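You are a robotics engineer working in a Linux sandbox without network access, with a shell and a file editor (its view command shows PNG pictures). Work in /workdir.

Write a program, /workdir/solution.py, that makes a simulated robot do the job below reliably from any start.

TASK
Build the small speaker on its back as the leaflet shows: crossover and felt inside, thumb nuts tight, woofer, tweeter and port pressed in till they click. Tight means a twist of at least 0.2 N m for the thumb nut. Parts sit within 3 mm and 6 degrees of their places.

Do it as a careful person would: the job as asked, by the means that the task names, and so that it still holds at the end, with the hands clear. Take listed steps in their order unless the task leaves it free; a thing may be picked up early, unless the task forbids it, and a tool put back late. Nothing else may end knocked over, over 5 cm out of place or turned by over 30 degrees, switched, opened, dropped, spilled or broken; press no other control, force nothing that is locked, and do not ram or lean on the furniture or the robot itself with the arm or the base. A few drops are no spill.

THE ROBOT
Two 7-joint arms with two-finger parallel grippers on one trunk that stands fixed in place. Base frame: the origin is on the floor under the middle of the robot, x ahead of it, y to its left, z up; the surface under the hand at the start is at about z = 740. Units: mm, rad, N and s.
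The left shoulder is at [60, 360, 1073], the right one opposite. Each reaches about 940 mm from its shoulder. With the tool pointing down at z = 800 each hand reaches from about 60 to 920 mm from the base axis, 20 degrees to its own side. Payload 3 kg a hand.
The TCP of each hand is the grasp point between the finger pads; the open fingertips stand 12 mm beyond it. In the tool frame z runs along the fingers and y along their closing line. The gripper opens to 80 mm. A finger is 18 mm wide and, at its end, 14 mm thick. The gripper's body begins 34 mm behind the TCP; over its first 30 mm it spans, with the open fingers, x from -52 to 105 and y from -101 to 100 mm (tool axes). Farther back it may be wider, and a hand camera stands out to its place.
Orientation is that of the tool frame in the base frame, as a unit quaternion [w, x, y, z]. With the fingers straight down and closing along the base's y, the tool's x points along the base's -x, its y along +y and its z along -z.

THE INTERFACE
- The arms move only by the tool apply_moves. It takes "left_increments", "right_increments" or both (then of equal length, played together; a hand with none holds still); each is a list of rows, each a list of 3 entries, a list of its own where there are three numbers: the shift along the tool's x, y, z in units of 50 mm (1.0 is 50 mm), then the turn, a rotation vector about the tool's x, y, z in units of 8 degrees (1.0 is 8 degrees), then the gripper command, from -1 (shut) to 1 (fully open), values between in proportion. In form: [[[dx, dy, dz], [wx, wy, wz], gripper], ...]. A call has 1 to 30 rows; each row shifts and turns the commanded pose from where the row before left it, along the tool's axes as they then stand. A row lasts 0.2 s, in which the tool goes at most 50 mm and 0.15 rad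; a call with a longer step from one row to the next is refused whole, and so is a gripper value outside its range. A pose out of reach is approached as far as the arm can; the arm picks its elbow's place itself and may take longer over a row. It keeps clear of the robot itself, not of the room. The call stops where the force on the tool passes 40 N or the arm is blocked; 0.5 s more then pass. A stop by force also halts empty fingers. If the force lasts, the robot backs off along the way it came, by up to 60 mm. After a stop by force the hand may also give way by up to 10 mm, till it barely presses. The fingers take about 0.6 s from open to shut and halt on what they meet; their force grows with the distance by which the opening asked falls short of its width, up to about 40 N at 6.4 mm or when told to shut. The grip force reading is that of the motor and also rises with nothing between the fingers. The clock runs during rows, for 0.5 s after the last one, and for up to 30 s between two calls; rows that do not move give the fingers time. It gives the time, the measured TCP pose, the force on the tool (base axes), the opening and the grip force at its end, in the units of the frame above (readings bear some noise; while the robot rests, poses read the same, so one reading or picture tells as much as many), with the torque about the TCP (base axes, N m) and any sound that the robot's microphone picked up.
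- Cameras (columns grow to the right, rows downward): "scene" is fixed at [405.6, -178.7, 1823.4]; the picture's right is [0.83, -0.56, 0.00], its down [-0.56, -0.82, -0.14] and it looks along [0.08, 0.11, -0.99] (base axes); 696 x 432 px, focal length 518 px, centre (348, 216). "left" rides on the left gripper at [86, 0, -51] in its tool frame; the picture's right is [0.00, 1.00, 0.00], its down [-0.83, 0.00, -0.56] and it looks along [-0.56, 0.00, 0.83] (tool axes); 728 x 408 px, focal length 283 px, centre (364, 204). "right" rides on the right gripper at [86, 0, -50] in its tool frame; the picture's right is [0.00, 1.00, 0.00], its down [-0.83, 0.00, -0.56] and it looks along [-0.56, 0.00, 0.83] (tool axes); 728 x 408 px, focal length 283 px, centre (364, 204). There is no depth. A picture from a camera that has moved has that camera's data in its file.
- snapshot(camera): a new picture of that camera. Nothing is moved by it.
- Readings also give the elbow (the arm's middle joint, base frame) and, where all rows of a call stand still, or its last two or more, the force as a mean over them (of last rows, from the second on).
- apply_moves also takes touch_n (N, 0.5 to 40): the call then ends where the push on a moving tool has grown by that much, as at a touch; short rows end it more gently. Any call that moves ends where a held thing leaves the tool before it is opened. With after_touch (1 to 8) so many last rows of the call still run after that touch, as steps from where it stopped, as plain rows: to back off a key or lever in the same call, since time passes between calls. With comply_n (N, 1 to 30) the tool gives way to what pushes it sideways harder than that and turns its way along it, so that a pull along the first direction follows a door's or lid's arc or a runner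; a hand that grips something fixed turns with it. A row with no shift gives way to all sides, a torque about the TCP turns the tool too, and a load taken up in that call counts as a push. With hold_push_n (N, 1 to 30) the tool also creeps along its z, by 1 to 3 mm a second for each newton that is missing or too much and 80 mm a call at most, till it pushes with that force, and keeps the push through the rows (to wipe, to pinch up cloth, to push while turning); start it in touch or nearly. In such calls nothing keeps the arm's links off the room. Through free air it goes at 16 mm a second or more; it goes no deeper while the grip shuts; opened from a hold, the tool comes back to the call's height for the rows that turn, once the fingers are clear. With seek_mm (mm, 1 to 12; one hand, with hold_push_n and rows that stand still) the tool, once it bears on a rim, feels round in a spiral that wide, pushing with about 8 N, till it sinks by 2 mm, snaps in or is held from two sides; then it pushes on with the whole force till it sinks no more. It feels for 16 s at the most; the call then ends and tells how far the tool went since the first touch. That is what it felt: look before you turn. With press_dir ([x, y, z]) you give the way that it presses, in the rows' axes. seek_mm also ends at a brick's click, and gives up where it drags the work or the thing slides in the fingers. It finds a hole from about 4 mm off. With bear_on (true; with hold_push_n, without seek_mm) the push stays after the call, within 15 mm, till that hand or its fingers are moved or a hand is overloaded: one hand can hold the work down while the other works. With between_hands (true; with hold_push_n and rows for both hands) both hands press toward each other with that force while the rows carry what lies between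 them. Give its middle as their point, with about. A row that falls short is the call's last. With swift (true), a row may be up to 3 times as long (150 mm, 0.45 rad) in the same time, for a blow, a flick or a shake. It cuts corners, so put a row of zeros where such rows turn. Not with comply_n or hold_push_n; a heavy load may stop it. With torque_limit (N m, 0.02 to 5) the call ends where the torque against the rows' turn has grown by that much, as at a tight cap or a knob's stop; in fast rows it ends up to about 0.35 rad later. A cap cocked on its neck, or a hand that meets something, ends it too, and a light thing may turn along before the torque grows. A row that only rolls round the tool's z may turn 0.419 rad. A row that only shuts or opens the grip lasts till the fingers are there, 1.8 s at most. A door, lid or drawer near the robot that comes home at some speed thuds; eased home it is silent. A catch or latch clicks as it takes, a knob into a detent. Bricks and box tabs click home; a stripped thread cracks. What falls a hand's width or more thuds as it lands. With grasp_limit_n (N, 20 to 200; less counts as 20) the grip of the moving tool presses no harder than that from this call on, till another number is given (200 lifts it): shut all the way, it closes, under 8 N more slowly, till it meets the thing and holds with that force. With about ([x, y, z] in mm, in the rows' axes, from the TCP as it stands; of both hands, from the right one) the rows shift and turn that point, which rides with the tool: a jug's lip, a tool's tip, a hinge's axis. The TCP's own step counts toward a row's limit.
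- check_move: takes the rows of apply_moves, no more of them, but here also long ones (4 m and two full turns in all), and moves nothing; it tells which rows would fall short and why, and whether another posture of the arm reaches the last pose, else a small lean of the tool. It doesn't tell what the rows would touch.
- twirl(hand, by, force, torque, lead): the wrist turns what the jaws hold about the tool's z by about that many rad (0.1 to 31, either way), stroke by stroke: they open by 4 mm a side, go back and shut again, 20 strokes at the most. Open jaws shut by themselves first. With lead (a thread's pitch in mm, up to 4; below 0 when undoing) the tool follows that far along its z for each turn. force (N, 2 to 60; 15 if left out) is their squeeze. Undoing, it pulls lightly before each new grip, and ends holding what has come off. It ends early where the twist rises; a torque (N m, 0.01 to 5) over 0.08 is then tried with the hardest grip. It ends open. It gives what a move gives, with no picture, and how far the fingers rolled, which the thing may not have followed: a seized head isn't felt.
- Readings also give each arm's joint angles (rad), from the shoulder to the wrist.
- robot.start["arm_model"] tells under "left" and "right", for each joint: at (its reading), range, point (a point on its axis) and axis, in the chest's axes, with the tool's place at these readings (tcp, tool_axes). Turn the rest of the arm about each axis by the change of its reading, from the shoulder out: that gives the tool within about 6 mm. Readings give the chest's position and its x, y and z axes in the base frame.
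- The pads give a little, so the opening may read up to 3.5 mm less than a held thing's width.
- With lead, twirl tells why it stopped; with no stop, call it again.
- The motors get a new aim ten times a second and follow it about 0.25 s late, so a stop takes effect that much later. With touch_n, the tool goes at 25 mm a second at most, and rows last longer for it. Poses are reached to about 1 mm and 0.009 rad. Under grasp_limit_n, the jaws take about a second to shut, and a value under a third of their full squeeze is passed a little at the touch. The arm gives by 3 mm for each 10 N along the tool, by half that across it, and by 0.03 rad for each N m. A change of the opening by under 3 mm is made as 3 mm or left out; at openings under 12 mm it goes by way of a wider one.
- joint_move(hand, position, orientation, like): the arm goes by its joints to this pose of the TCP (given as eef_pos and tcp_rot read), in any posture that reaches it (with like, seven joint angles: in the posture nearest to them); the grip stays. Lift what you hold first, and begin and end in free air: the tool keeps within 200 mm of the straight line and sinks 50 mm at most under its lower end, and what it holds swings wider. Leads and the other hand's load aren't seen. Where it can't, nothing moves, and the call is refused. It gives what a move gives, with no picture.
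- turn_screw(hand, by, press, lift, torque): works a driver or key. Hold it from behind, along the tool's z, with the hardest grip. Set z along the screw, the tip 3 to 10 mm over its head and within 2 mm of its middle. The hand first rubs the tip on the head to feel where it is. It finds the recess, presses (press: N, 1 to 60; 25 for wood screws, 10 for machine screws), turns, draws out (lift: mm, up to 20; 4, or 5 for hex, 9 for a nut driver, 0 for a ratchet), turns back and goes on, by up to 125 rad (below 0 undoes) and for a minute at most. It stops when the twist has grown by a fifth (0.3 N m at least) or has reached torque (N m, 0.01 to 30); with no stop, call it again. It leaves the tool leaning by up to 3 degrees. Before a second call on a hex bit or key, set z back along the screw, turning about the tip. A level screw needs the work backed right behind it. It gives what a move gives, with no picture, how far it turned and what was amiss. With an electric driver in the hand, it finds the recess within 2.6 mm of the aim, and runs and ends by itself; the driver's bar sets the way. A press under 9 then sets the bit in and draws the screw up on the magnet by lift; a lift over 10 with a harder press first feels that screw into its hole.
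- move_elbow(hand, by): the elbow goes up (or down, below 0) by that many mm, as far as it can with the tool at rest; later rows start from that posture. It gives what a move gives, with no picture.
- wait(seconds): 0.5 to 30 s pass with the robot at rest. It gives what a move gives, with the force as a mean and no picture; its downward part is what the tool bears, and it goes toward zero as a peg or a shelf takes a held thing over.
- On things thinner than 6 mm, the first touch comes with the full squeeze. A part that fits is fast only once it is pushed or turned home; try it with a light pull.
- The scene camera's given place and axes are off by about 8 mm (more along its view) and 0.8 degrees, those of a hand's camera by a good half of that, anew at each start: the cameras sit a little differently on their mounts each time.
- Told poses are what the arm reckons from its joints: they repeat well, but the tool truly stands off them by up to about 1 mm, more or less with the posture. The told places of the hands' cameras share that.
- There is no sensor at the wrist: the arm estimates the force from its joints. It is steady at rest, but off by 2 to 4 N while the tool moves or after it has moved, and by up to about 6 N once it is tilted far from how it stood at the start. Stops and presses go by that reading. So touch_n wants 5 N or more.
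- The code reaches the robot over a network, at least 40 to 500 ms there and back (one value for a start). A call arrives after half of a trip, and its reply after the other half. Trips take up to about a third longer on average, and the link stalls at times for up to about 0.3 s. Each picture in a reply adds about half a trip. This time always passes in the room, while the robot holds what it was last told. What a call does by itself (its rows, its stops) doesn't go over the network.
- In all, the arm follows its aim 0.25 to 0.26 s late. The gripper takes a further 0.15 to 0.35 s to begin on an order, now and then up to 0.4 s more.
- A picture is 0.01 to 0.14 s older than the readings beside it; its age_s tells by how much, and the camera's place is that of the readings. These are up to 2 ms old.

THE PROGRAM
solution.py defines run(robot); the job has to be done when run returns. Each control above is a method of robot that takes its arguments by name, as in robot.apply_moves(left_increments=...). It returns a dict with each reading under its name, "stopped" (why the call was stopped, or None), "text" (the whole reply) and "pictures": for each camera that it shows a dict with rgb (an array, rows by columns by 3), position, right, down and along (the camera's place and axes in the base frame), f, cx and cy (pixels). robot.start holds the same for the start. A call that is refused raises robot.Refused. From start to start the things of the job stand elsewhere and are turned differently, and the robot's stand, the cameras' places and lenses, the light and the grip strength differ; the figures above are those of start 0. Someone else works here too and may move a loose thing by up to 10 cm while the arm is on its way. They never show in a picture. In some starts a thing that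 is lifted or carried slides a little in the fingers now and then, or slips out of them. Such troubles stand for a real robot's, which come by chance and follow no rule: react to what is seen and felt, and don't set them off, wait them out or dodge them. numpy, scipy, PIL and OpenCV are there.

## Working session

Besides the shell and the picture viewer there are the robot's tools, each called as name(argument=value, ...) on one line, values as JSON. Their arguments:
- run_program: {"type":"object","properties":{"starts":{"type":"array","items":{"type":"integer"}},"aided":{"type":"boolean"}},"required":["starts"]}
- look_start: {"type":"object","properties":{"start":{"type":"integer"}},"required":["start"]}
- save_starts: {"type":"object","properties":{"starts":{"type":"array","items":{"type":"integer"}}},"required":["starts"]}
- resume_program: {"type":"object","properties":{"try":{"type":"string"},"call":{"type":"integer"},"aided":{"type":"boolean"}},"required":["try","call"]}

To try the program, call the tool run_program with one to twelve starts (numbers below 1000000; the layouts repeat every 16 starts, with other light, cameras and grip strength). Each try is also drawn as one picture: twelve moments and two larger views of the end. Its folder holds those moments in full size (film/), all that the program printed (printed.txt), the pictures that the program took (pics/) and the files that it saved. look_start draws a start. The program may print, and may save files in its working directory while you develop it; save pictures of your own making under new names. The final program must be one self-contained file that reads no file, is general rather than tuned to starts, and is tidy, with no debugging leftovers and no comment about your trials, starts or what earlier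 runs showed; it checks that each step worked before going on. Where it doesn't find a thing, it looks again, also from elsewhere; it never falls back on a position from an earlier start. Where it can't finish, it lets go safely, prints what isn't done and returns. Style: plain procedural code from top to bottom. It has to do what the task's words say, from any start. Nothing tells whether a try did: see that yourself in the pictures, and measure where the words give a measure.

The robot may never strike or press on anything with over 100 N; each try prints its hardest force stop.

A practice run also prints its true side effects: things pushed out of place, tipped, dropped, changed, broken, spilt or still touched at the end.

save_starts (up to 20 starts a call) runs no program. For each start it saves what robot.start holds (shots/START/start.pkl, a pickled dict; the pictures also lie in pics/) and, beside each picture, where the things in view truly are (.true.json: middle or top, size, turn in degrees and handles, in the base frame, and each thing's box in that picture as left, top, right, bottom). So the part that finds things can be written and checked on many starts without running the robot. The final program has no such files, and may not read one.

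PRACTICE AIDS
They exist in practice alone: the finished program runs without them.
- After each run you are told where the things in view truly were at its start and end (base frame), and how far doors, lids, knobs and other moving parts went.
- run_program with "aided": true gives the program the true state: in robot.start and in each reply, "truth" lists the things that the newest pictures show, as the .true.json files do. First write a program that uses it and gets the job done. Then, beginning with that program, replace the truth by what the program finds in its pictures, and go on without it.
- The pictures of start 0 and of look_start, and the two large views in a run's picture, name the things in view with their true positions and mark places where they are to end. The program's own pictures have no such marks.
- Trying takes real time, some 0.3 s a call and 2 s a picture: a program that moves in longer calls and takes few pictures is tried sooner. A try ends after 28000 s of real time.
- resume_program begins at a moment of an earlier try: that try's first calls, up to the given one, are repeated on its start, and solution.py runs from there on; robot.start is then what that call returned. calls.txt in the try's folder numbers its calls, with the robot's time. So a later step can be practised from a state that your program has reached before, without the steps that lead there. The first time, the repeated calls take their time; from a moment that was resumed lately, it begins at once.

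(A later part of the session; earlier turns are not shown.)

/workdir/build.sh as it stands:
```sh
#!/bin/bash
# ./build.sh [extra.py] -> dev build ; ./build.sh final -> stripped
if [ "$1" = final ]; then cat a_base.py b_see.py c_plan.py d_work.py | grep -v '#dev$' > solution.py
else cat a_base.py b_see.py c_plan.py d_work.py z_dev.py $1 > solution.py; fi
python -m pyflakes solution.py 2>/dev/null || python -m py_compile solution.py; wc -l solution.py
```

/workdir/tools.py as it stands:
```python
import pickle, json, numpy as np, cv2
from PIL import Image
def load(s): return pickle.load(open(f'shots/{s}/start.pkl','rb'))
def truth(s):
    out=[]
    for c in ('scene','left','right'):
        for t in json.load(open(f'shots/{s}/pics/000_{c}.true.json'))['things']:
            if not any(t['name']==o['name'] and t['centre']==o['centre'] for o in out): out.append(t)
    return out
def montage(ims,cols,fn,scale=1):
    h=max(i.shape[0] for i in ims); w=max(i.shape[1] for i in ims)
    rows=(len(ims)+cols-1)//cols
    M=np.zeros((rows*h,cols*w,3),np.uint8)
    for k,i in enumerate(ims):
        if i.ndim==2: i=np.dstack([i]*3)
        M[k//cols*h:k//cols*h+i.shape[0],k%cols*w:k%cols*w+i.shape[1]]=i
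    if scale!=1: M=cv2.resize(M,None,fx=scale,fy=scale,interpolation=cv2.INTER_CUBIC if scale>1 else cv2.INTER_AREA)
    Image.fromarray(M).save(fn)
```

```bash
cd /workdir && cat c_plan.py
```

```text
# ---------------------------------------------------------------- planning

def named(*names):
    return [t for t in THINGS if t['name'] in names]


def without(thing, things):
    return [t for t in things if t is not thing]


def small_parts():
    return named('crossover', 'felt', 'nut', 'port', 'woofer', 'tweeter')


def big_things():
    return named('cabinet', 'speaker', 'baffle', 'rest', 'rack', 'leaflet')


def speaker():
    """The cabinet, which goes by the name of speaker once it is closed."""
    return named('cabinet', 'speaker')[0]


def on_speaker(point, yaw=0):
    """A pose given in the cabinet's frame."""
    return pose(place(speaker()['x'], point), speaker()['x'][3] + yaw)


def gap_to(thing, points):
    """Level distance of points from a thing."""
    local = (points[..., :3] - thing['x'][:3]) @ turn([0, 0, thing['x'][3]])
    return np.min([outside(s[:5], local) for s in SOLIDS[thing['name']][:2]], 0)


def in_cabinet(thing):
    return gap_to(speaker(), thing['x']) < -8 and thing['x'][2] < TABLE + 50


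def distance_field(things, centre, half):
    """Signed distances from the things, in 3 mm cells over a square of the table."""
    origin = np.r_[centre[:2] - half, TABLE]
    heights = np.full((int(half / 1.5) + 1,) * 2, -99, np.float32)
    tops = [top - origin for t in things for top in footprint(t['name'], t['x'])]
    for top in sorted(tops, key=lambda points: points[0, 2]):
        cv2.fillPoly(heights, [(top[:, 1::-1] / 3 * 16).round().astype(np.int32)], top[0, 2], shift=4)
    layers = []
    for z in range(0, 291, 3):
        solid = (heights > z).astype(np.uint8)
        level = cv2.distanceTransform(1 - solid, cv2.DIST_L2, 3) - cv2.distanceTransform(solid, cv2.DIST_L2, 3)
        level = 3 * np.clip(level, -30, 30) + 1.5 * solid
        layers.append(np.where(solid, np.maximum(level, z - heights), np.minimum(level - 1, z - heights)))
    return np.dstack(layers), origin


def hand_points(gap):
    """Points on the fingers and on the body of a hand, in the tool's frame."""
    fingers = [((0, s * (gap + thick) / 2, 9, thick / 2, 0), z) for s in (1, -1) for thick, z in ((15, 12), (17, 2), (21, -8), (26, -20))]
    palm = [((0, 0, half, 100, 0), z) for half, z in ((15, -34), (18, -44), (21, -58), (26, -80))]
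    camera = [((-40, 0, 13, 17, 0), -45), ((-40, 0, 13, 17, 0), -70), ((66, 0, 37, 17, 0), -44), ((73, 0, 45, 17, 0), -64), ((73, 0, 45, 17, 0), -88)]
    wrist = [(disc(48), z) for z in (-105, -135, -170, -205)]
    return [np.vstack([contour(shape, z, step)[0] for shape, z in part]) for part, step in ((fingers, 6), (palm + camera + wrist, 12))]


def forearm_points(hand, poses):
    """The middles of balls, 50 mm in radius, that fill the forearm's end. It bulges toward the other arm,
    but where the fingers point along the forearm the bulge may swing round, and is taken to hang down."""
    z, joint = axes(poses)[..., 2], wrist(poses)
    along = unit((joint - SHOULDER[hand]) * [1, 1, 0])
    for _ in range(3):
        out = unit(along - z * (along * z).sum(1, keepdims=True))
        arm = joint - 88 * out - SHOULDER[hand]
        length = np.linalg.norm(arm, axis=1, keepdims=True)
        pitch = np.arcsin(arm[:, 2:] / length) - np.arccos(np.minimum((length ** 2 + 47600) / (786 * length), 1)) - 0.21
        along = unit(arm * [1, 1, 0]) * np.cos(pitch) + [0, 0, 1] * np.sin(pitch)
    in_line = ramp((along * z).sum(1, keepdims=True), 0.9, 0.96)
    bulge = unit(np.cross(z, out) * (1 if hand == 'left' else -1) + 2 * in_line * unit(z * z[:, 2:] - [0, 0, 1]))
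    return np.stack([SHOULDER[hand] + arm + bulge * aside - along * back for aside, back in ((0, 0), (45, 0), (85, 0), (65, 80))], 1)


def clearance(field, hand, poses, gap):
    """How far hand and forearm stay from the things at each pose, and all but the fingers from the table."""
    distances, origin = field

    def distance(points):
        cells = np.clip((points - origin) / 3 + 0.5, 0, np.subtract(distances.shape, 1)).astype(int)
        return distances[cells[..., 0], cells[..., 1], cells[..., 2]].min(1)

    fingers, body = (poses[:, None, :3] + points @ axes(poses).transpose(0, 2, 1) for points in hand_points(gap))
    forearm = forearm_points(hand, poses)
    return np.min([distance(fingers), distance(body), distance(forearm) - 55, forearm[..., 2].min(1) - TABLE - 55,
                   2 * (body[..., 2].min(1) - TABLE - 3)], 0)


def stretch(hand, q):
    """The distance from the shoulder to the wrist, and how far the hand is rolled."""
    arm = ((q[..., :3] - SHOULDER[hand])[..., None] * axes(q)).sum(-2) - [0, 0, 207]
    rough = q[..., 3] - bearing(hand, q)
    return (np.hypot(arm[..., 2], np.hypot(arm[..., 0], arm[..., 1]) - 88),
            rough + wrap(np.degrees(np.arctan2(-arm[..., 1], -arm[..., 0])) - rough))


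def strain(hand, q):
    """A cost for poses near the arm's limits, over 50 beyond them.
    The arm also has to stay off the parked hand, and the right one off the wall."""
    length, rolled = stretch(hand, q)
    if hand == 'left':
        beyond = np.maximum(-204 - rolled, rolled - 112)
    else:
        beyond = np.max([-112 - rolled, q[..., 3] - np.minimum(115, 250 + q[..., 1] / 2), -450 - wrist(q)[..., 1]], 0)
    arm = np.linspace((wrist(q) + SHOULDER[hand]) / 2, wrist(q), 4)
    across = 165 - abs(wrist(q)[..., 1] - SHOULDER[other(hand)][1])
    beyond = np.max([beyond, across, length - 715, 210 - apart(arm, np.array(PARK[other(hand)])).min(0)], 0)
    cramped = np.maximum(300 + 5 * np.minimum(tilt(q), 40) - length, 0)
    return np.maximum(length - 698, 0) / 4 + cramped / 5 + abs(rolled) / 100 + (beyond > 0) * (50 + beyond)


def worth_of(room):
    return np.minimum(2 * room, 4 + 0.6 * np.minimum(room, 12))


def fitting_grasp(thing, things):
    """The best upright grasp by the right hand from which the part can be fitted: worth, hand, pose, clearance."""
    name, x = thing['name'], thing['x']
    height, _, gap, _ = GRIPS[name]
    yaws = x[3] + 90 + np.arange(-720, 720, 90 if name == 'crossover' else 180) if name in PERIOD else np.arange(-120, 120, 5)
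    poses = np.array([pose(x[:3] + [0, 0, height], yaw) for yaw in yaws])
    room = clearance(distance_field(without(thing, things), x, 180), 'right', poses, gap)
    worth = worth_of(room) - strain('right', poses)
    return worth.max(), 'right', poses[worth.argmax()], room[worth.argmax()]


def slanted_poses(thing, choices):
    """Grasps for choices of yaw, lean ahead, lean aside and shift off the middle, and a cost for each.
    The choices tell how the hand stands once the part is turned upright."""
    name, x = thing['name'], thing['x']
    yaw, lean, cant, shift = choices.T
    ahead = np.c_[np.cos(np.radians(yaw)), np.sin(np.radians(yaw))]
    poses = np.c_[ahead * shift[:, None], np.zeros(len(yaw)), yaw, ahead * lean[:, None] + ahead[:, ::-1] * [-1, 1] * cant[:, None]]
    poses = carried(poses, np.zeros(6), np.r_[place(x, (0, 0, GRIPS[name][1])), 0, x[4:] - righted(thing)[4:]])
    tools = axes(poses)
    poses[:, :3] -= tools[:, :, 2] * (4 + tilt(poses)[:, None] / 16)
    lowest = poses[:, 2] + (tools[:, 2] @ hand_points(GRIPS[name][2])[0].T).min(1)
    lift = np.maximum(0, corners(name, x)[:, 2].min() + 2.5 - lowest)
    poses[:, 2] = np.maximum(poses[:, 2] + lift, (TABLE + 49) * in_cabinet(thing))
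    askew = abs(wrap(yaw - x[3], 90)) if name == 'felt' else 0
    return poses, np.maximum(abs(lean), tilt(poses)) / 10 + abs(cant) / 4 + abs(shift) / 12 + lift / 3 + askew / 6 + 50 * (askew > 20)


def any_grasp(thing, things):
    """The best grasp by either hand at any slant, to put a part somewhere handier: worth, hand, pose, clearance."""
    field = distance_field(without(thing, things), thing['x'], 330)
    gap, shift = GRIPS[thing['name']][2], 22 * (thing['name'] == 'felt')
    back, forth = (52, 24) if tilt(thing['x']) > 20 else (60, 28)
    best = []
    for hand in SHOULDER:
        def cost(choices):
            poses, costs = slanted_poses(thing, choices)
            costs = costs + strain(hand, poses) + 500
            likely = np.argsort(costs)[:max(60, (costs < 550).sum())][:2000]
            costs[likely] -= worth_of(clearance(field, hand, poses[likely], gap)) + 500
            return costs

        choice = cheapest(cost, [-245, -back, -12, -shift], [120, forth, 12, shift], 4000)[None]
        poses = slanted_poses(thing, choice)[0]
        best.append((-cost(choice)[0], hand, poses[0], clearance(field, hand, poses, gap)[0]))
    return max(best, key=lambda grasp: grasp[0])


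def righted(thing):
    """A part's pose on the table when it has been turned upright as far as one grasp can."""
    x = thing['x']
    x = np.r_[x[:4], x[4:] * max(0, 1 - (76 if tilt(x) > 140 else 68) / max(tilt(x), 1))]
    return at_height(x, x[2] + TABLE - corners(thing['name'], x)[:, 2].min())


def free_spot(thing, hand, grasp, things):
    """The hand's pose that sets a part down in the clear, within the right hand's reach."""
    spots = grid(400, 720, -400, 170, TABLE, 15).reshape(-1, 3)
    space = np.min([gap_to(t, spots) - 40 * (t['name'] in ('cabinet', 'speaker', 'rack', 'leaflet')) for t in things], 0)
    fitting = np.c_[spots + [0, 0, 20], np.zeros((len(spots), 3))]
    base = np.minimum(space, 75) - apart(spots, thing['x']) / 25 - np.maximum(abs(stretch('right', fitting)[0] - 525) - 145, 0)
    field = distance_field(things, np.array([560, -110]), 450)
    grasp = carried(grasp, thing['x'], righted(thing))
    best = []
    for angle in range(-90, 91, 15):
        poses = carried(grasp, pose([*thing['x'][:2], TABLE]), np.c_[spots, np.tile([angle, 0, 0], (len(spots), 1))])
        worth = base - 5 * strain(hand, poses) - abs(angle) / 30
        likely = np.argsort(-worth)[:100]
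        worth = worth[likely] + 4 * np.minimum(clearance(field, hand, poses[likely], GRIPS[thing['name']][2]), 14)
        best.append((worth.max(), poses[likely[worth.argmax()]]))
    return max(best, key=lambda spot: spot[0])[1]


def way_round(hand, start, end):
    """The poses through which to carry a part so that it passes over the speaker as little as can be."""
    x = speaker()['x']
    level = ((end[:3] - x[:3]) @ attitude(x))[1]
    stops = [place(x, (side, along, 0)) for side in (105, -105) for along in (140, level, -140)]
    stops = [q for q in (np.r_[stop[:2], end[2:]] for stop in stops) if strain(hand, q) < 50]

    def cost(way):
        legs = zip([start, *way], [*way, end])
        return sum(15 + apart(a, b) * (1 + 12 * np.mean(gap_to(speaker(), np.linspace(a, b, 40)) < 20)) for a, b in legs)

    return [*min((way for n in range(4) for way in permutations(stops, n)), key=cost), end]


def sweep(cabinet, goal):
    return [dict(name='cabinet', x=x) for x in np.linspace(cabinet['x'], goal, 5)]


def cabinet_goal():
    """Where the cabinet should stand, so that its studs are in reach and no part is stuck behind it,
    and the parts that are in the way of that."""
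    cabinet = speaker()
    fixed = without(cabinet, big_things())
    stuck = [t for t in small_parts() if fitting_grasp(t, big_things())[0] < 4 and any_grasp(t, big_things())[3] < 5]
    options = []
    for back, aside in [(0, 0)] + [(back, aside) for back in range(25, 176, 25) for aside in (0, -30, 30)]:
        goal = cabinet['x'] + pose([-back, aside, 0])
        way = sweep(cabinet, goal)
        studs = np.array([pose(place(goal, (*s, 100))) for s in STUDS])
        bumps = back and any(gap_to(t, place(w['x'], contour(BOX, 0)[0])).min() < 8 for t in fixed for w in way)
        in_way = [t for t in small_parts() if back and min(gap_to(w, t['x']) for w in way) < min(65, gap_to(cabinet, t['x']) - 5)]
        cost = back / 40 + abs(aside) / 40 + 2 * len(in_way) + 3 * (back > 0) + max(0, stretch('right', studs)[0].max() - 690)
        options.append((cost + 500 * bumps + 30 * sum(any(t is s for s in stuck) for t in in_way), goal, in_way))
    best = (np.inf,)
    for cost, goal, in_way in sorted(options, key=lambda option: option[0])[:10]:
        if cost < best[0]:
            cost += sum(25 for t in stuck if any_grasp(t, fixed + [dict(name='cabinet', x=goal)])[3] < 5)
            best = min(best, (cost, goal, in_way), key=lambda option: option[0])
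    return best[1:]
```

```bash
cd /workdir && sed -n 1,290p d_work.py
```

```text
# ---------------------------------------------------------------- looking over the table

def search_table(name, views, foot):
    step = {'cabinet': 4, 'baffle': 4, 'crossover': 3, 'felt': 3}.get(name, 2)
    return search(name, views, (280, 1000, -620, 300), foot, np.arange(0, PERIOD.get(name, 1), 6), step)


def take_stock(views):
    """Finds all things anew, the large ones first; returns the names of the parts that it didn't find."""
    found, missing = [], []
    for name, area in (('leaflet', (700, 1080, -380, 130)), ('leaflet', (700, 1080, 280, 680)), ('rack', (480, 920, 80, 480))):
        x, score = search(name, masked(views, found), area, TABLE, np.arange(-102, -77, 3), 4)
        if score > 0.4:
            found.append(dict(name=name, x=search(name, masked(views, found), around(x, 6), TABLE, x[3] + np.arange(-2, 3), 1.5)[0]))
    closed = 'baffle' in FITTED
    x, score = search_table('baffle' if closed else 'cabinet', masked(views, found), TABLE + 78 * closed)
    note('stock cabinet', x, score)  #dev
    if THINGS:
        last = speaker()['x']
        x[3] = last[3] + wrap(x[3] - last[3], 180)
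        if score < 0.4 or apart(x, last) < 8 and abs(x[3] - last[3]) < 5:
            x = last
    elif score < 0.4:
        return ['cabinet']
    found.append(dict(name='speaker' if closed else 'cabinet', x=at_height(x, TABLE)))
    for name, count in {'baffle': 1, 'woofer': 1, 'crossover': 1, 'felt': 1, 'port': 1, 'tweeter': 1, 'nut': 4}.items():
        for _ in range(count - FITTED.count(name)):
            x, score = search_table(name, masked(views, found), TABLE + 22 * (name == 'baffle'))
            note('stock', name, x, '%.2f' % score, off_truth(name, x))  #dev
            if score > 0.42:
                known = not THINGS or any(apart(t['x'], x) < 10 and not t['doubt'] for t in named(name))
                found.append(dict(name=name, x=x, doubt=not known))
            else:
                missing.append(name)
    THINGS[:] = found + named('rest')
    return missing


def lookalikes():
    """The things that a fallen part could be mistaken for."""
    nuts = [dict(name='nut', x=on_speaker((*stud, 87))) for stud in TURNED]
    drivers = [dict(name=name, x=on_speaker(SEATS[name])) for name in HOLES if name in FITTED]
    return small_parts() + named('leaflet', 'rack') + nuts + drivers


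def seek_fallen(name, views):
    """Looks for a part in the cabinet and on top of things as well."""
    views = masked(views, lookalikes() + named('baffle', 'speaker') * (name == 'tweeter'))
    kinds = [kind for kind in LOOKS if kind.endswith(name)]
    x, score = max((search_table(kind, views, TABLE + foot) for kind in kinds for foot in (0, 12, 31, 60, 87)), key=lambda result: result[1])
    note('fallen', name, x, '%.2f' % score, off_truth(name, x))  #dev
    if score > 0.15:
        THINGS.append(dict(name=name, x=x, doubt=True))


def survey():
    """Looks over the whole table, and from further places while something is missing."""
    tours = [{'left': [(400, 130, 0, 0), (720, 130, 0, 0)],
              'right': [(470, -330, 0, -20), (450, -60, 0, -20), (720, -60, 0, 0), (720, -320, 0, 0)]},
             {'left': [(330, 150, 0, 0), (620, 90, -90, 0)],
              'right': [(420, -200, 0, -28), (560, -240, 90, 0), (760, -200, 80, 0), (700, -330, -90, 0)]}]
    views = []
    for tour in tours:
        for hand, stops in tour.items():
            park(other(hand))
            rise(hand)
            GAP[hand] = 80
            move(hand, at_height(AT[hand], 1040))
            pictures = []
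            for x, y, yaw, lean in stops:
                travel(hand, np.array([x, y, 1040, yaw, lean, 0.0]))
                pictures.append(snap(hand))
            if hand not in MOUNT:
                calibrate(hand, pictures)
                learn_tone(hand, [as_view(hand, p, 80) for p in pictures])
            views += [add_tints(hand, as_view(hand, p, 80)) for p in pictures]
        missing = take_stock(views)
        if not missing:
            break
    need('cabinet' not in missing, 'the cabinet was not found')
    for name in missing:
        seek_fallen(name, views)


def locate_speaker(view):
    closed = 'baffle' in FITTED
    x = find('baffle' if closed else 'cabinet', view, at_height(speaker()['x'], TABLE + 78 * closed))
    need(x is not None, 'the cabinet is not where it was')
    speaker()['x'] = at_height(x, TABLE)


def view_speaker():
    """Measures where the speaker stands, from high enough to see all of it; returns that view."""
    x = speaker()['x']
    q = handiest('right', [pose(x[:3] + [0, 0, 220], x[3] + half) for half in range(-630, 631, 180)])
    GAP['right'] = 80
    hover('right', carried(pose([-25, 0, 0]), pose([0, 0, 0]), q))
    view = look('right')
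    locate_speaker(view)
    return view


def examine(thing):
    """Measures a part that may lie anyhow, from three sides."""
    name, x = thing['name'], thing['x']

    def stops(hand):
        return np.array([pose(at_height(x, 905)[:3] - turn([0, 0, yaw]) @ [40, 0, 0], yaw) for yaw in bearing(hand, x) + [-50, 0, 50]])

    hand = min(('right', 'left'), key=lambda side: strain(side, stops(side)).max() + 10 * (side == 'left'))
    GAP[hand] = 80
    views = []
    for q in stops(hand):
        hover(hand, q)
        views.append(look(hand))
    beside = [t for t in named('cabinet', 'speaker', 'baffle') if gap_to(t, x) > 0]
    views = masked(views, without(thing, lookalikes() + beside))
    x = flat_pose(name, views, x) if name in PERIOD else round_pose(name, views, x)
    note('  raw', name, x)  #dev
    need(x is not None, f'the {name} could not be made out')
    for foot in (TABLE, TABLE + 22) if name == 'baffle' else (TABLE,):
        if tilt(x) < 4 and abs(x[2] - foot) < 7:
            x = fit(name, views, pose([*x[:2], foot], x[3]))[0]
    note('EXAMINE', name, x, off_truth(name, x))  #dev
    thing['x'] = x


# ---------------------------------------------------------------- picking up and putting down

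def handiest(hand, poses):
    """Of some poses, the one that strains the arm least."""
    poses = np.array(poses)
    return poses[strain(hand, poses).argmin()]


def holding():
    held = STATE['held']
    return bool(held) and reading(held['hand'], 'grip_width') > 8 and reading(held['hand'], 'finger_force') > 5


def hover(hand, q):
    """Brings the hand over a pose, high enough to pass everything on the way."""
    park(other(hand))
    rise(hand)
    way = way_round(hand, AT[hand], q) if holding() and STATE['held']['thing']['name'] != 'baffle' else [q]
    poses = np.vstack([np.linspace(a, b, 15) for a, b in zip([AT[hand], *way], way)])
    field = distance_field(big_things(), np.array([650, -100]), 480)
    for z in np.arange(900 + 1.5 * tilt(poses).max(), 1100, 20):
        poses[:, 2] = z
        if clearance(field, hand, poses, 80).min() > 15:
            break
    travel(hand, at_height(AT[hand], max(z, AT[hand][2])), *[at_height(stop, max(z, q[2])) for stop in way])
    note('hover', hand, q, len(way), 'err', measured(hand) - AT[hand], 'elbow', reading(hand, 'elbow'))  #dev


def pick(thing, hand, q):
    """Corrects the grasp q by a close look, unless the part has just been examined, and shuts the fingers on it."""
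    name, examined = thing['name'], thing['doubt']
    GAP[hand] = GRIPS[name][2]
    hover(hand, q)
    thing['doubt'] = True
    if not examined:
        descend(hand, q[2] + (75 if name == 'baffle' else 30))
        x = find(name, look(hand), thing['x'])
        need(x is not None and apart(x, thing['x']) < 12, f'the {name} is not where it was')
        q, thing['x'] = carried(q, thing['x'], x), x
        move(hand, at_height(q, AT[hand][2]))
    descend(hand, q[2] - 5 * in_cabinet(thing), slack=3 + tilt(q) / 8 + 5 * examined)
    STATE['held'] = dict(thing=thing, hand=hand, grasp=at_height(q, measured(hand)[2]))
    width = grip(hand, 0)
    note('picked', name, hand, q, 'err', measured(hand) - q, 'width', width, reading(hand, 'force'))  #dev
    need(width > (12 if examined else GRIPS[name][3] - 4), f'the fingers missed the {name}')


def let_go(hand, gap):
    STATE['held'] = None
    grip(hand, gap)
    rise(hand)


def put_down(keep_free=()):
    """Sets the part in hand on a free spot of the table, or the baffle back on its rest."""
    thing, hand, grasp = (STATE['held'][key] for key in ('thing', 'hand', 'grasp'))
    rise(hand)
    if thing['name'] == 'baffle':
        q = baffle_grasp(at_height(named('rest')[0]['x'], TABLE + 22), grasp[3] - thing['x'][3])
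    else:
        q = free_spot(thing, hand, grasp, without(thing, THINGS) + list(keep_free))
    hover(hand, q)
    lower(hand, q[2] + 8)
    lower(hand, q[2] - 3 * (tilt(thing['x']) > 0), slack=12, touch=6)
    note('put down', thing['name'], q, 'z', AT[hand][2], reading(hand, 'force'))  #dev
    need(holding(), f"the {thing['name']} slipped out")
    thing['x'] = at_height(pose(carried(thing['x'], grasp, q)[:3], thing['x'][3] + q[3] - grasp[3]), TABLE + 22 * (thing['name'] == 'baffle'))
    let_go(hand, GRIPS[thing['name']][2])


def shift(thing, grasp, keep_free):
    doubt = thing['doubt']
    pick(thing, *grasp[1:3])
    put_down(keep_free)
    thing['doubt'] = doubt


def relocate(thing, keep_free=()):
    """Moves a part to where the right hand can take it upright, after any small part that hinders that."""
    grasp = any_grasp(thing, THINGS)
    if grasp[3] < 6:
        freer = any_grasp(thing, big_things())
        for part in without(thing, small_parts()):
            room = clearance(distance_field([part], thing['x'], 240), freer[1], freer[2][None], GRIPS[thing['name']][2])[0]
            if freer[3] > grasp[3] + 2 and room < 6:
                shift(part, any_grasp(part, THINGS), keep_free)
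        grasp = any_grasp(thing, THINGS)
    note('relocate', thing['name'], thing['x'], grasp)  #dev
    need(grasp[0] > -45, f"no hand can get at the {thing['name']}")
    shift(thing, grasp, keep_free)


def place_cabinet():
    """Pulls the cabinet nearer by its end wall, where it is out of reach or shuts a part in."""
    goal, in_way = cabinet_goal()
    note('cabinet goal', goal - speaker()['x'], [t['name'] for t in in_way])  #dev
    if apart(goal, speaker()['x']) < 1:
        return
    for thing in in_way:
        relocate(thing, sweep(speaker(), goal))
    view_speaker()
    x = speaker()['x']
    wall = min(place(x, [(0, 94, 74), (0, -94, 74)]), key=lambda point: point[0])
    q = handiest('right', [pose(wall, x[3] + half) for half in range(-540, 541, 180)])
    GAP['right'] = 40
    hover('right', q)
    descend('right', q[2])
    need(4 < grip('right', 0) < 14, "the fingers missed the cabinet's wall")
    move('right', q + pose([*(goal - x)[:2], 0]), step=8)
    speaker()['x'] = pose(goal[:3], x[3])
    let_go('right', 40)
    view_speaker()


def baffle_grasp(x, yaw):
    """The fingers go into the woofer's and the tweeter's hole."""
    q = carried(pose((0, 11.4, GRIPS['baffle'][0]), yaw), pose([0, 0, 0]), x)
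    return np.r_[q[:2], max(q[2], TABLE + 13.5), wrap(q[3]), q[4:]]


def look_in_hand():
    """Measures the part in the right hand; returns the view with that part masked out."""
    held = STATE['held']
    thing, view = held['thing'], look('right')
    hand = np.r_[view['tcp'], AT['right'][3:]]
    guess = carried(thing['x'], held['grasp'], hand)
    x, match = fit(thing['name'], [view], guess)
    note('in hand', thing['name'], x, 'moved', x - guess, 'match %.2f' % match, 'err', off_truth(thing['name'], x))  #dev
    need(holding() and match > 0.25, f"the {thing['name']} sits badly in the fingers")
    need('seen' not in held or apart(x, guess) < 3 and abs(x[3] - guess[3]) < 3, f"the {thing['name']} slid in the fingers")
    held.update(grasp=carried(hand, x, thing['x']), seen=True)
    return masked([view], [dict(thing, x=x)])[0]


def fetch(name):
    """Takes a part with the right hand, in the grasp from which it is fitted."""
    need(named(name), f'the {name} was not found')
    thing = max(named(name), key=lambda t: fitting_grasp(t, THINGS)[0])
    if name == 'baffle':
        if not named('rest'):
            THINGS.append(dict(name='rest', x=pose([*thing['x'][:2], TABLE], thing['x'][3])))
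        options = np.array([[baffle_grasp(x, half) for x in (thing['x'], on_speaker(SEATS[name]))] for half in (0, 180)])
        q = min(options, key=lambda both: strain('right', both).sum())[0]
    else:
        if fitting_grasp(thing, THINGS)[0] < 4:
            relocate(thing)
        q = fitting_grasp(thing, THINGS)[2]
    pick(thing, 'right', q)
    look_in_hand()


# ---------------------------------------------------------------- fitting the parts

def stroke_ends(point):
    """The yaws between which the right hand can roll over a point, whole eighths of a turn apart like the nut's flats."""
    high = min(100, 240 + point[1] / 2)
    return high, high - 45 * min(4, (high - bearing('right', point) + 105) // 45)


def over_seat(seat):
    """The right hand's pose that puts the part in hand on a seat."""
    thing, grasp = STATE['held']['thing'], STATE['held']['grasp']
    x, twist = on_speaker(seat), grasp[3] - thing['x'][3]
```

```bash
cd /workdir && sed -n 291,560p d_work.py; cat tmp/p4.py; cat tmp/L.sh
```

```text
    if thing['name'] == 'nut':
        yaws = [stroke_ends(x)[0] - twist]
    elif thing['name'] in PERIOD:
        yaws = x[3] + np.arange(-1440, 1441, PERIOD[thing['name']])
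    else:
        yaws = x[3] - twist + np.arange(-630, 631, 180)
    return handiest('right', [carried(grasp, thing['x'], pose(x[:3], yaw)) for yaw in yaws])


def bring(name, seat):
    """Fetches a part and holds it just over the speaker, above its seat; returns the hand's height for the seat."""
    fetch(name)
    q = over_seat(seat)
    need(strain('right', q) < 60, 'the speaker is out of reach')
    hover('right', q)
    descend('right', q[2] + 112 - seat[2])
    locate_speaker(look_in_hand())
    q = over_seat(seat)
    move('right', at_height(q, AT['right'][2]))
    return q[2]


def set_in(z, slack):
    """Lowers the part in hand to height z, feeling for the way in if it lands on a rim."""
    down = lower('right', z - 4, slack + 4, touch=6)
    note('set in', z, measured('right')[2] - z, reading('right', 'force'))  #dev
    if not down and holding():
        stay('right', 3, hold_push_n=8, seek_mm=4)
        AT['right'] = measured('right')
        note('  seek', AT['right'], AT['right'][2] - z, STATE['reply']['stopped'])  #dev
    need(holding() and measured('right')[2] < z + slack, 'the part did not go into its place')


def count_as_fitted(thing):
    FITTED.append(thing['name'])
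    THINGS[:] = without(thing, THINGS)
    if thing['name'] == 'baffle':
        speaker()['name'] = 'speaker'


def is_at(name, x, seat):
    d = x - seat
    return np.hypot(*d[:2]) < 2.7 and abs(d[2]) < 3 and tilt(x) < 5 and (name not in PERIOD or abs(wrap(d[3], PERIOD[name])) < 4)


def leave_inside(name, gap):
    """Lets go of the crossover or the felt and looks whether it sits in its place."""
    thing = STATE['held']['thing']
    let_go('right', gap)
    view = view_speaker()
    x = find(name, view, on_speaker(SEATS[name]))
    note('CONFIRM', name, None if x is None else x - on_speaker(SEATS[name]), off_truth(name, on_speaker(SEATS[name])))  #dev
    need(x is not None and is_at(name, x, on_speaker(SEATS[name])), f'the {name} is not in its place')
    count_as_fitted(thing)


def fit_crossover():
    if 'crossover' not in FITTED:
        set_in(bring('crossover', SEATS['crossover']), slack=3.5)
        leave_inside('crossover', 40)


def fit_felt():
    """The fingers can only open while their thick part is over the rim, so the felt sinks the last bit by itself."""
    if 'felt' not in FITTED:
        bring('felt', SEATS['felt'])
        descend('right', TABLE + 62)
        leave_inside('felt', 59)


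def fit_baffle():
    """The baffle only sinks to the cabinet's rim when all four studs have come through it."""
    if 'baffle' not in FITTED:
        set_in(bring('baffle', SEATS['baffle']), slack=2.5)
        count_as_fitted(STATE['held']['thing'])
        let_go('right', 78)
        view_speaker()


def tighten(stud, low):
    """Turns on in small steps, at most to the yaw low. The nut is tight when the fingers ride over its corners
    or the whole speaker turns along: either takes about twice the twist that is asked for."""
    grip('right', 0)
    view, widths, swivels = look('right'), [], []
    while AT['right'][3] > low + 4:
        need(not roll('right', AT['right'][3] - 5, 5), 'the hand could not roll')
        TURNED[stud] += 5
        before, view = view, look('right')
        widths.append(reading('right', 'grip_width'))
        swivels.append(swivel(before, view, speaker()['x'], stud))
        note('  tighten', TURNED[stud], 'T %.2f swivel %.1f' % (reading('right', 'wrist_torque')[2], swivels[-1]), 'w', widths[-1], nut_truth())  #dev
        if np.ptp(widths) >= 0.7 or swivels[-1] >= 2.5 or sum(swivels[-2:]) >= 3.5:
            pivot = on_speaker((*stud, 0))
            speaker()['x'] = carried(speaker()['x'], pivot, pivot - [0, 0, 0, sum(swivels[-2:]), 0, 0])
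            return True
    return False


def screw_down(stud):
    """Runs a nut down its six turns of thread stroke by stroke, and tightens it."""
    high, low = stroke_ends(on_speaker((*stud, 0)))
    GAP['right'] = 36
    hover('right', pose(on_speaker((*stud, 150))[:3], high))
    view = look('right')
    locate_speaker(view)
    nut = find('nut', view, on_speaker((*stud, 93 - min(TURNED[stud] / 360, 6))), 6)
    if nut is None and not TURNED[stud]:
        del TURNED[stud]
        FITTED.remove('nut')
    need(nut is not None, 'the nut is not on its stud')
    centre = pose([*nut[:2], TABLE + 88 + GRIPS['nut'][0]], high)
    move('right', at_height(centre, AT['right'][2]))
    descend('right', centre[2])
    note('screw', centre, high, low, nut_truth())  #dev
    limit = max(TURNED[stud], THREAD) + 540
    while True:
        need(grip('right', 19) > GRIPS['nut'][3] - 3, 'the fingers missed the nut')
        if TURNED[stud] < THREAD - 1:
            stopped = roll('right', max(low, high - THREAD + TURNED[stud]), 24)
            TURNED[stud] += high - AT['right'][3]
            need(not stopped, f'the hand could not roll: {stopped}')
        note('stroke', int(TURNED[stud]), reading('right', 'wrist_torque'), reading('right', 'force'), reading('right', 'grip_width'), nut_truth())  #dev
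        if TURNED[stud] >= THREAD - 1 and AT['right'][3] > low + 20 and tighten(stud, low):
            return let_go('right', 36)
        grip('right', 36)
        need(not roll('right', high, 24), 'the hand could not roll back')
        need(TURNED[stud] < limit, 'the nut does not seat')


def fit_nut(stud):
    if stud not in TURNED:
        set_in(bring('nut', (*stud, 93)), slack=3)
        count_as_fitted(STATE['held']['thing'])
        TURNED[stud] = 0
        let_go('right', 36)
    screw_down(stud)


def fit_driver(name):
    """Sets the port, woofer or tweeter in its hole and pushes harder and harder until it clicks."""
    z = bring(name, SEATS[name])
    STATE['clicked'] = False
    set_in(z, slack=4)
    for push in (20, 26, 32):
        if not STATE['clicked']:
            stay('right', 8, hold_push_n=push)
            AT['right'] = measured('right')
            note('press', push, AT['right'], reading('right', 'force'), extra())  #dev
    need(STATE['clicked'], f'the {name} did not click')
    count_as_fitted(STATE['held']['thing'])
    let_go('right', GRIPS[name][2])


# ---------------------------------------------------------------- after a trouble

def free_hands():
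    """Sets down whatever is held, opens the fingers and takes both hands up."""
    if STATE['held']:
        stay(STATE['held']['hand'], 3)
    if holding():
        put_down()
    STATE['held'] = None
    for hand in SHOULDER:
        if AT[hand][2] < 880 and GAP[hand] < reading(hand, 'grip_width') > 4:
            grip(hand, min(80, reading(hand, 'grip_width') + 12))
        rise(hand)


def drag_felt(x):
    """Drags the felt, which can't be gripped inside the cabinet, toward its pocket under the fingertips."""
    seat = on_speaker(SEATS['felt'])
    twist = np.clip(wrap(seat[3] - x[3], 180), -30, 30)
    q = handiest('right', [pose(place(x, (0, 0, 26)) + [0, 0, 12], seat[3] + half - twist / 2) for half in range(-630, 631, 180)])
    GAP['right'] = 14
    hover('right', q)
    descend('right', q[2] + 8)
    lower('right', q[2] - 5, slack=10, touch=5)
    go('right', AT['right'] + pose([*(seat - x)[:2], 0], twist), step=2, hold_push_n=5)
    AT['right'] = measured('right')
    rise('right')
    view_speaker()


def put_right(thing):
    """Deals with a part that may have fallen: it stays if it is in its place, else it is stood upright on the table."""
    name = thing['name']
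    for _ in range(7):
        examine(thing)
        x = thing['x']
        for stud in STUDS if name == 'nut' else []:
            if stud not in TURNED and apart(x, on_speaker((*stud, 0))) < 4 and x[2] > TABLE + 80:
                TURNED[stud] = 0
                return count_as_fitted(thing)
        if name in PERIOD and is_at(name, x, on_speaker(SEATS[name])):
            return count_as_fitted(thing)
        if name == 'baffle' or tilt(x) == 0 and x[2] == TABLE:
            thing['doubt'] = False
            return
        if name == 'felt' and in_cabinet(thing) and x[2] < TABLE + 36:
            drag_felt(x)
        else:
            relocate(thing)
    need(False, f'the {name} could not be stood upright')


def take_bearings():
    """Finds out how things stand, and gets them ready for the next step."""
    free_hands()
    survey()
    if not any(t['doubt'] for t in named('baffle')):
        view_speaker()
    for thing in named('baffle') + small_parts():
        if thing['doubt']:
            put_right(thing)
    if 'baffle' not in FITTED:
        place_cabinet()


# ---------------------------------------------------------------- the job

def attempt(title, step, *details):
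    """Does a step; after any trouble it takes its bearings and tries again."""
    for again in range(8):
        if again > DEV['tries'] - 1: break  #dev
        try:
            if again or not THINGS:
                take_bearings()
            note('STEP', title)  #dev
            step(*details)
            return True
        except (RuntimeError, STATE['robot'].Refused) as trouble:
            print(f'{title}: {trouble}')
            note('TROUBLE', title, trouble)  #dev
    return False


def run(robot):
    for memory in STATE, AT, GAP, MOUNT, TONE, THINGS, FITTED, TURNED:
        memory.clear()
    STATE.update(robot=robot, reply=robot.start, held=None, clicked=False)
    for hand in SHOULDER:
        AT[hand], GAP[hand] = measured(hand), 80
    steps = [('crossover', fit_crossover), ('felt', fit_felt), ('baffle', fit_baffle)]
    steps += [(f'thumb nut {i + 1}', fit_nut, stud) for i, stud in enumerate(STUDS)]
    steps += [(name, fit_driver, name) for name in ('port', 'woofer', 'tweeter')]
    steps = dev_steps(steps)  #dev
    while steps and attempt(*steps[0]):
        steps.pop(0)
    try:
        free_hands()
        for hand in SHOULDER:
            park(hand)
    except (RuntimeError, robot.Refused) as trouble:
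        print(f'Clearing the hands: {trouble}')
    print('Not done: ' + ', '.join(step[0] for step in steps) if steps else 'The speaker is built.')
    dump()  #dev
import sys,time; sys.path.insert(0,'.')
from lib import *
D=pickle.load(open('tmp/layouts.pkl','rb'))
def show(g):
    w,h,q,m=g; a=np.radians(q[3]); l=q[4]*np.cos(a)+q[5]*np.sin(a); c=-q[4]*np.sin(a)+q[5]*np.cos(a)
    return f'{h[0]} m{m:.0f} w{w:.0f} y{q[3]:.0f} l{l:.0f} c{c:.0f} s{stretch(h,q)[0]:.0f}'
def reloc(t,extra=[]):
    g=any_grasp(t,THINGS)
    if g[3]<6:
        g2=any_grasp(t,big_things())
        for o in without(t,small_parts()):
            if g2[3]>g[3]+2 and clearance(distance_field([o],t['x'],240),g2[1],g2[2][None],GRIPS[t['name']][2])[0]<6: out.append('BLK'); put(o,any_grasp(o,THINGS),extra)
        g=any_grasp(t,THINGS)
    put(t,g,extra)
def put(t,g,extra):
    q=free_spot(t,g[1],g[2],without(t,THINGS)+extra); x=carried(t['x'],g[2],q)
    out.append(f"{t['name'][:3]}({t['x'][0]:.0f},{t['x'][1]:.0f}) {show(g)}->({x[0]:.0f},{x[1]:.0f}) s{stretch(g[1],q)[0]:.0f} y{q[3]:.0f}"); t['x']=pose([*x[:2],TABLE],x[3])
for L in range(int(sys.argv[1]),int(sys.argv[2])):
    t0=time.time(); out=[]
    THINGS[:]=[dict(name=n,x=pose(x[:3],x[3]),doubt=False) for n,x in D[L]]
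    goal,inway=cabinet_goal(); cab=speaker()
    out.append(f"drag {(goal-cab['x'])[:2]} {time.time()-t0:.0f}s")
    for t in inway: reloc(t,sweep(cab,goal))
    cab['x']=goal; out.append('||')
    for name in ('crossover','felt','baffle','nut','nut','nut','nut','port','woofer','tweeter'):
        if name=='baffle': b=named('baffle')[0]; b['name']='rest'; b['x'][2]=740; cab['name']='speaker'; continue
        t=max(named(name),key=lambda t:fitting_grasp(t,THINGS)[0])
        for k in range(3):
            if fitting_grasp(t,THINGS)[0]>4: break
            reloc(t)
        else: out.append('FAIL')
        THINGS[:]=without(t,THINGS)
    print(L,' | '.join(out),round(time.time()-t0,1),flush=True)
#!/bin/bash
# tmp/L.sh run [pattern]
grep -E "${2:-STEP|TROUBLE|MOVED|SLID|leant|thud|left the|ELBOW|CONFIRM}" $1/log.txt | sed -e 's/; the commanded pose.*//' -e "s/'hardest press[^']*', //" -e "s/'stops so far[^']*'//" | cut -c1-${3:-200}
```

```bash
cd /workdir && ./build.sh && cat lib.py | head -20 && (timeout 280 python tmp/p4.py 0 8 > tmp/p4a.txt 2>&1 & timeout 280 python tmp/p4.py 8 16 > tmp/p4b.txt 2>&1; wait); cat tmp/p4a.txt tmp/p4b.txt
```

```text
1488 solution.py
import os; os.environ['OMP_NUM_THREADS']='1'
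import glob
for f in ('a_base','b_see','c_plan','d_work','z_dev'):
    if os.path.exists(f'/workdir/{f}.py'): exec(compile(open(f'/workdir/{f}.py').read(),f,'exec'))
from tools import montage
from PIL import Image
np.set_printoptions(precision=2, suppress=True, linewidth=170)
NAME={'speaker cabinet':'cabinet','crossover board':'crossover','felt block':'felt','baffle board':'baffle','woofer':'woofer','tweeter':'tweeter','port tube':'port','thumb nut':'nut'}
def tpose(t):
    x=pose([*t['centre'][:2],t['foot_top_z'][0]],t['yaw'])
    if t['name']=='speaker cabinet': x[:3]=place(x,np.array([0,-6.,0]))
    return x
def get(s):
    run=glob.glob(f'runs/00[789]_start{s}')[0]
    K=pickle.load(open(run+'/keep.pkl','rb'));TT=K[-1]['truth'];K=[k for k in K[:-1] if k['hand']!='scene']
    for h in ('left','right'): MOUNT[h]=np.load(f'tmp/cal{s}{h}.npy')
    for k in K: k['cam']=as_view(k['hand'],k['pic'],80)
    for h in ('left','right'): learn_tone(h,[k['cam'] for k in K if k['hand']==h and k['name']=='survey'])
    for k in K: add_tints(k['hand'],k['cam'])
    return K,[(NAME[t['name']],tpose(t)) for t in TT if t['name'] in NAME],TT
0 drag [0. 0.] 4s | || | cro(608,63) l m13 w11 y-48 l-0 c0 s545->(595,95) s519 y-33 | fel(777,33) l m13 w9 y-20 l3 c-2 s698->(595,95) s510 y-20 | woo(779,-109) r m12 w9 y-42 l-11 c0 s698->(700,-385) s598 y-12 | twe(688,144) l m14 w10 y52 l-0 c-0 s585->(655,95) s573 y-23 14.2
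1 drag [0. 0.] 5s | || | fel(848,-83) r m13 w5 y15 l21 c3 s699->(625,-25) s526 y30 | nut(577,-182) r m13 w8 y-1 l21 c-0 s421->(520,-85) s408 y29 | nut(830,-485) r m20 w9 y-67 l10 c0 s684->(610,-400) s446 y-7 | nut(881,53) l m13 w-4 y-223 l-29 c-12 s713->(625,-25) s565 y-178 | twe(744,56) l m13 w11 y43 l-0 c-0 s668->(715,-10) s672 y-17 17.8
2 drag [0. 0.] 4s | || | fel(764,30) l m16 w11 y12 l-0 c-0 s698->(445,50) s420 y-33 | nut(663,9) l m13 w8 y-96 l22 c0 s596->(430,-40) s414 y-51 | twe(725,124) l m15 w11 y-40 l0 c-0 s626->(655,95) s572 y-25 12.7
3 drag [-100.    0.] 3s | fel(568,-18) r m18 w11 y2 l-0 c-0 s535->(490,-25) s468 y32 | por(556,-121) r m34 w11 y24 l-0 c0 s471->(460,-145) s377 y24 | || | cro(867,5) l m12 w3 y-198 l-43 c0 s705->(595,50) s595 y-108 | twe(773,104) l m13 w10 y50 l0 c0 s677->(580,65) s520 y-25 10.7
4 drag [0. 0.] 3s | || | cro(795,-139) r m10 w9 y25 l-2 c4 s696->(535,80) s575 y40 | fel(718,125) l m16 w10 y-72 l-6 c0 s633->(535,80) s496 y-42 | nut(787,12) l m12 w9 y-2 l9 c-2 s698->(535,80) s449 y-17 11.0
5 drag [0. 0.] 3s | || | nut(780,-2) l m13 w4 y-139 l-8 c10 s686->(505,50) s486 y-49 | twe(810,97) l m20 w11 y-18 l5 c-0 s698->(655,95) s557 y-18 9.6
6 drag [-100.    0.] 3s | nut(619,-4) l m34 w11 y-33 l0 c-0 s590->(535,65) s484 y-33 | || | fel(834,54) l m18 w8 y-10 l16 c-0 s697->(655,65) s532 y-25 | nut(774,138) l m14 w10 y46 l-0 c-0 s669->(565,65) s510 y-14 | twe(700,151) l m13 w11 y26 l0 c0 s594->(655,95) s572 y-19 13.4
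7 drag [0. 0.] 9s | || | fel(918,185) l m-4 w-21 y-195 l-34 c-11 s687->(415,-10) s558 y-105 15.0
8 drag [0. 0.] 5s | || | fel(783,0) l m12 w9 y-65 l10 c1 s698->(475,80) s394 y-35 | nut(587,-258) r m10 w8 y22 l10 c0 s432->(550,-325) s389 y7 | nut(544,-174) r m13 w9 y20 l19 c0 s396->(580,-340) s397 y5 | por(772,95) l m12 w11 y-49 l-3 c0 s687->(700,20) s654 y-34 15.9
9 drag [0. 0.] 6s | || | fel(562,50) l m34 w10 y-114 l-1 c0 s513->(550,65) s498 y-39 | nut(779,-119) r m6 w-2 y-43 l-27 c11 s699->(655,95) s658 y-43 | woo(769,56) l m13 w11 y-6 l0 c0 s689->(655,80) s576 y-21 | twe(823,164) l m19 w11 y-13 l3 c0 s698->(655,95) s563 y-13 18.9
10 drag [0. 0.] 5s | || | fel(698,158) l m12 w9 y-78 l-16 c-0 s621->(580,95) s563 y-33 | nut(532,-206) r m10 w7 y91 l21 c0 s412->(565,95) s543 y46 | twe(761,78) l m31 w11 y-22 l0 c-0 s675->(655,95) s572 y-22 11.0
11 drag [0. 0.] 3s | || | fel(770,89) l m20 w11 y-5 l-0 c0 s681->(445,140) s372 y-20 | nut(693,137) l m17 w10 y54 l-0 c0 s594->(490,65) s448 y-36 8.0
12 drag [0. 0.] 9s | || | fel(568,28) l m34 w11 y-84 l0 c0 s528->(505,50) s465 y-39 | por(772,22) l m13 w10 y13 l3 c-0 s697->(505,50) s452 y-32 | twe(913,115) l m-7 w-24 y-207 l-42 c-0 s713->(670,50) s522 y-192 17.4
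13 drag [-50.   0.] 6s | nut(472,-75) r m14 w11 y28 l-0 c-0 s428->(520,-385) s390 y-2 | || | fel(763,45) l m20 w11 y-11 l-1 c-0 s692->(655,95) s575 y-26 | nut(807,-71) r m7 w5 y-32 l18 c-0 s691->(655,95) s630 y-2 | twe(871,176) l m10 w7 y-11 l19 c3 s693->(655,95) s517 y-26 15.2
14 drag [0. 0.] 2s | || | cro(655,-67) l m13 w11 y-59 l-0 c-0 s652->(445,50) s419 y-44 5.8
15 drag [-25.   0.] 3s | || | fel(825,-5) r m9 w-0 y23 l19 c-7 s708->(475,125) s507 y53 | por(781,99) l m12 w11 y-51 l-3 c0 s694->(670,50) s614 y-36 8.9
```

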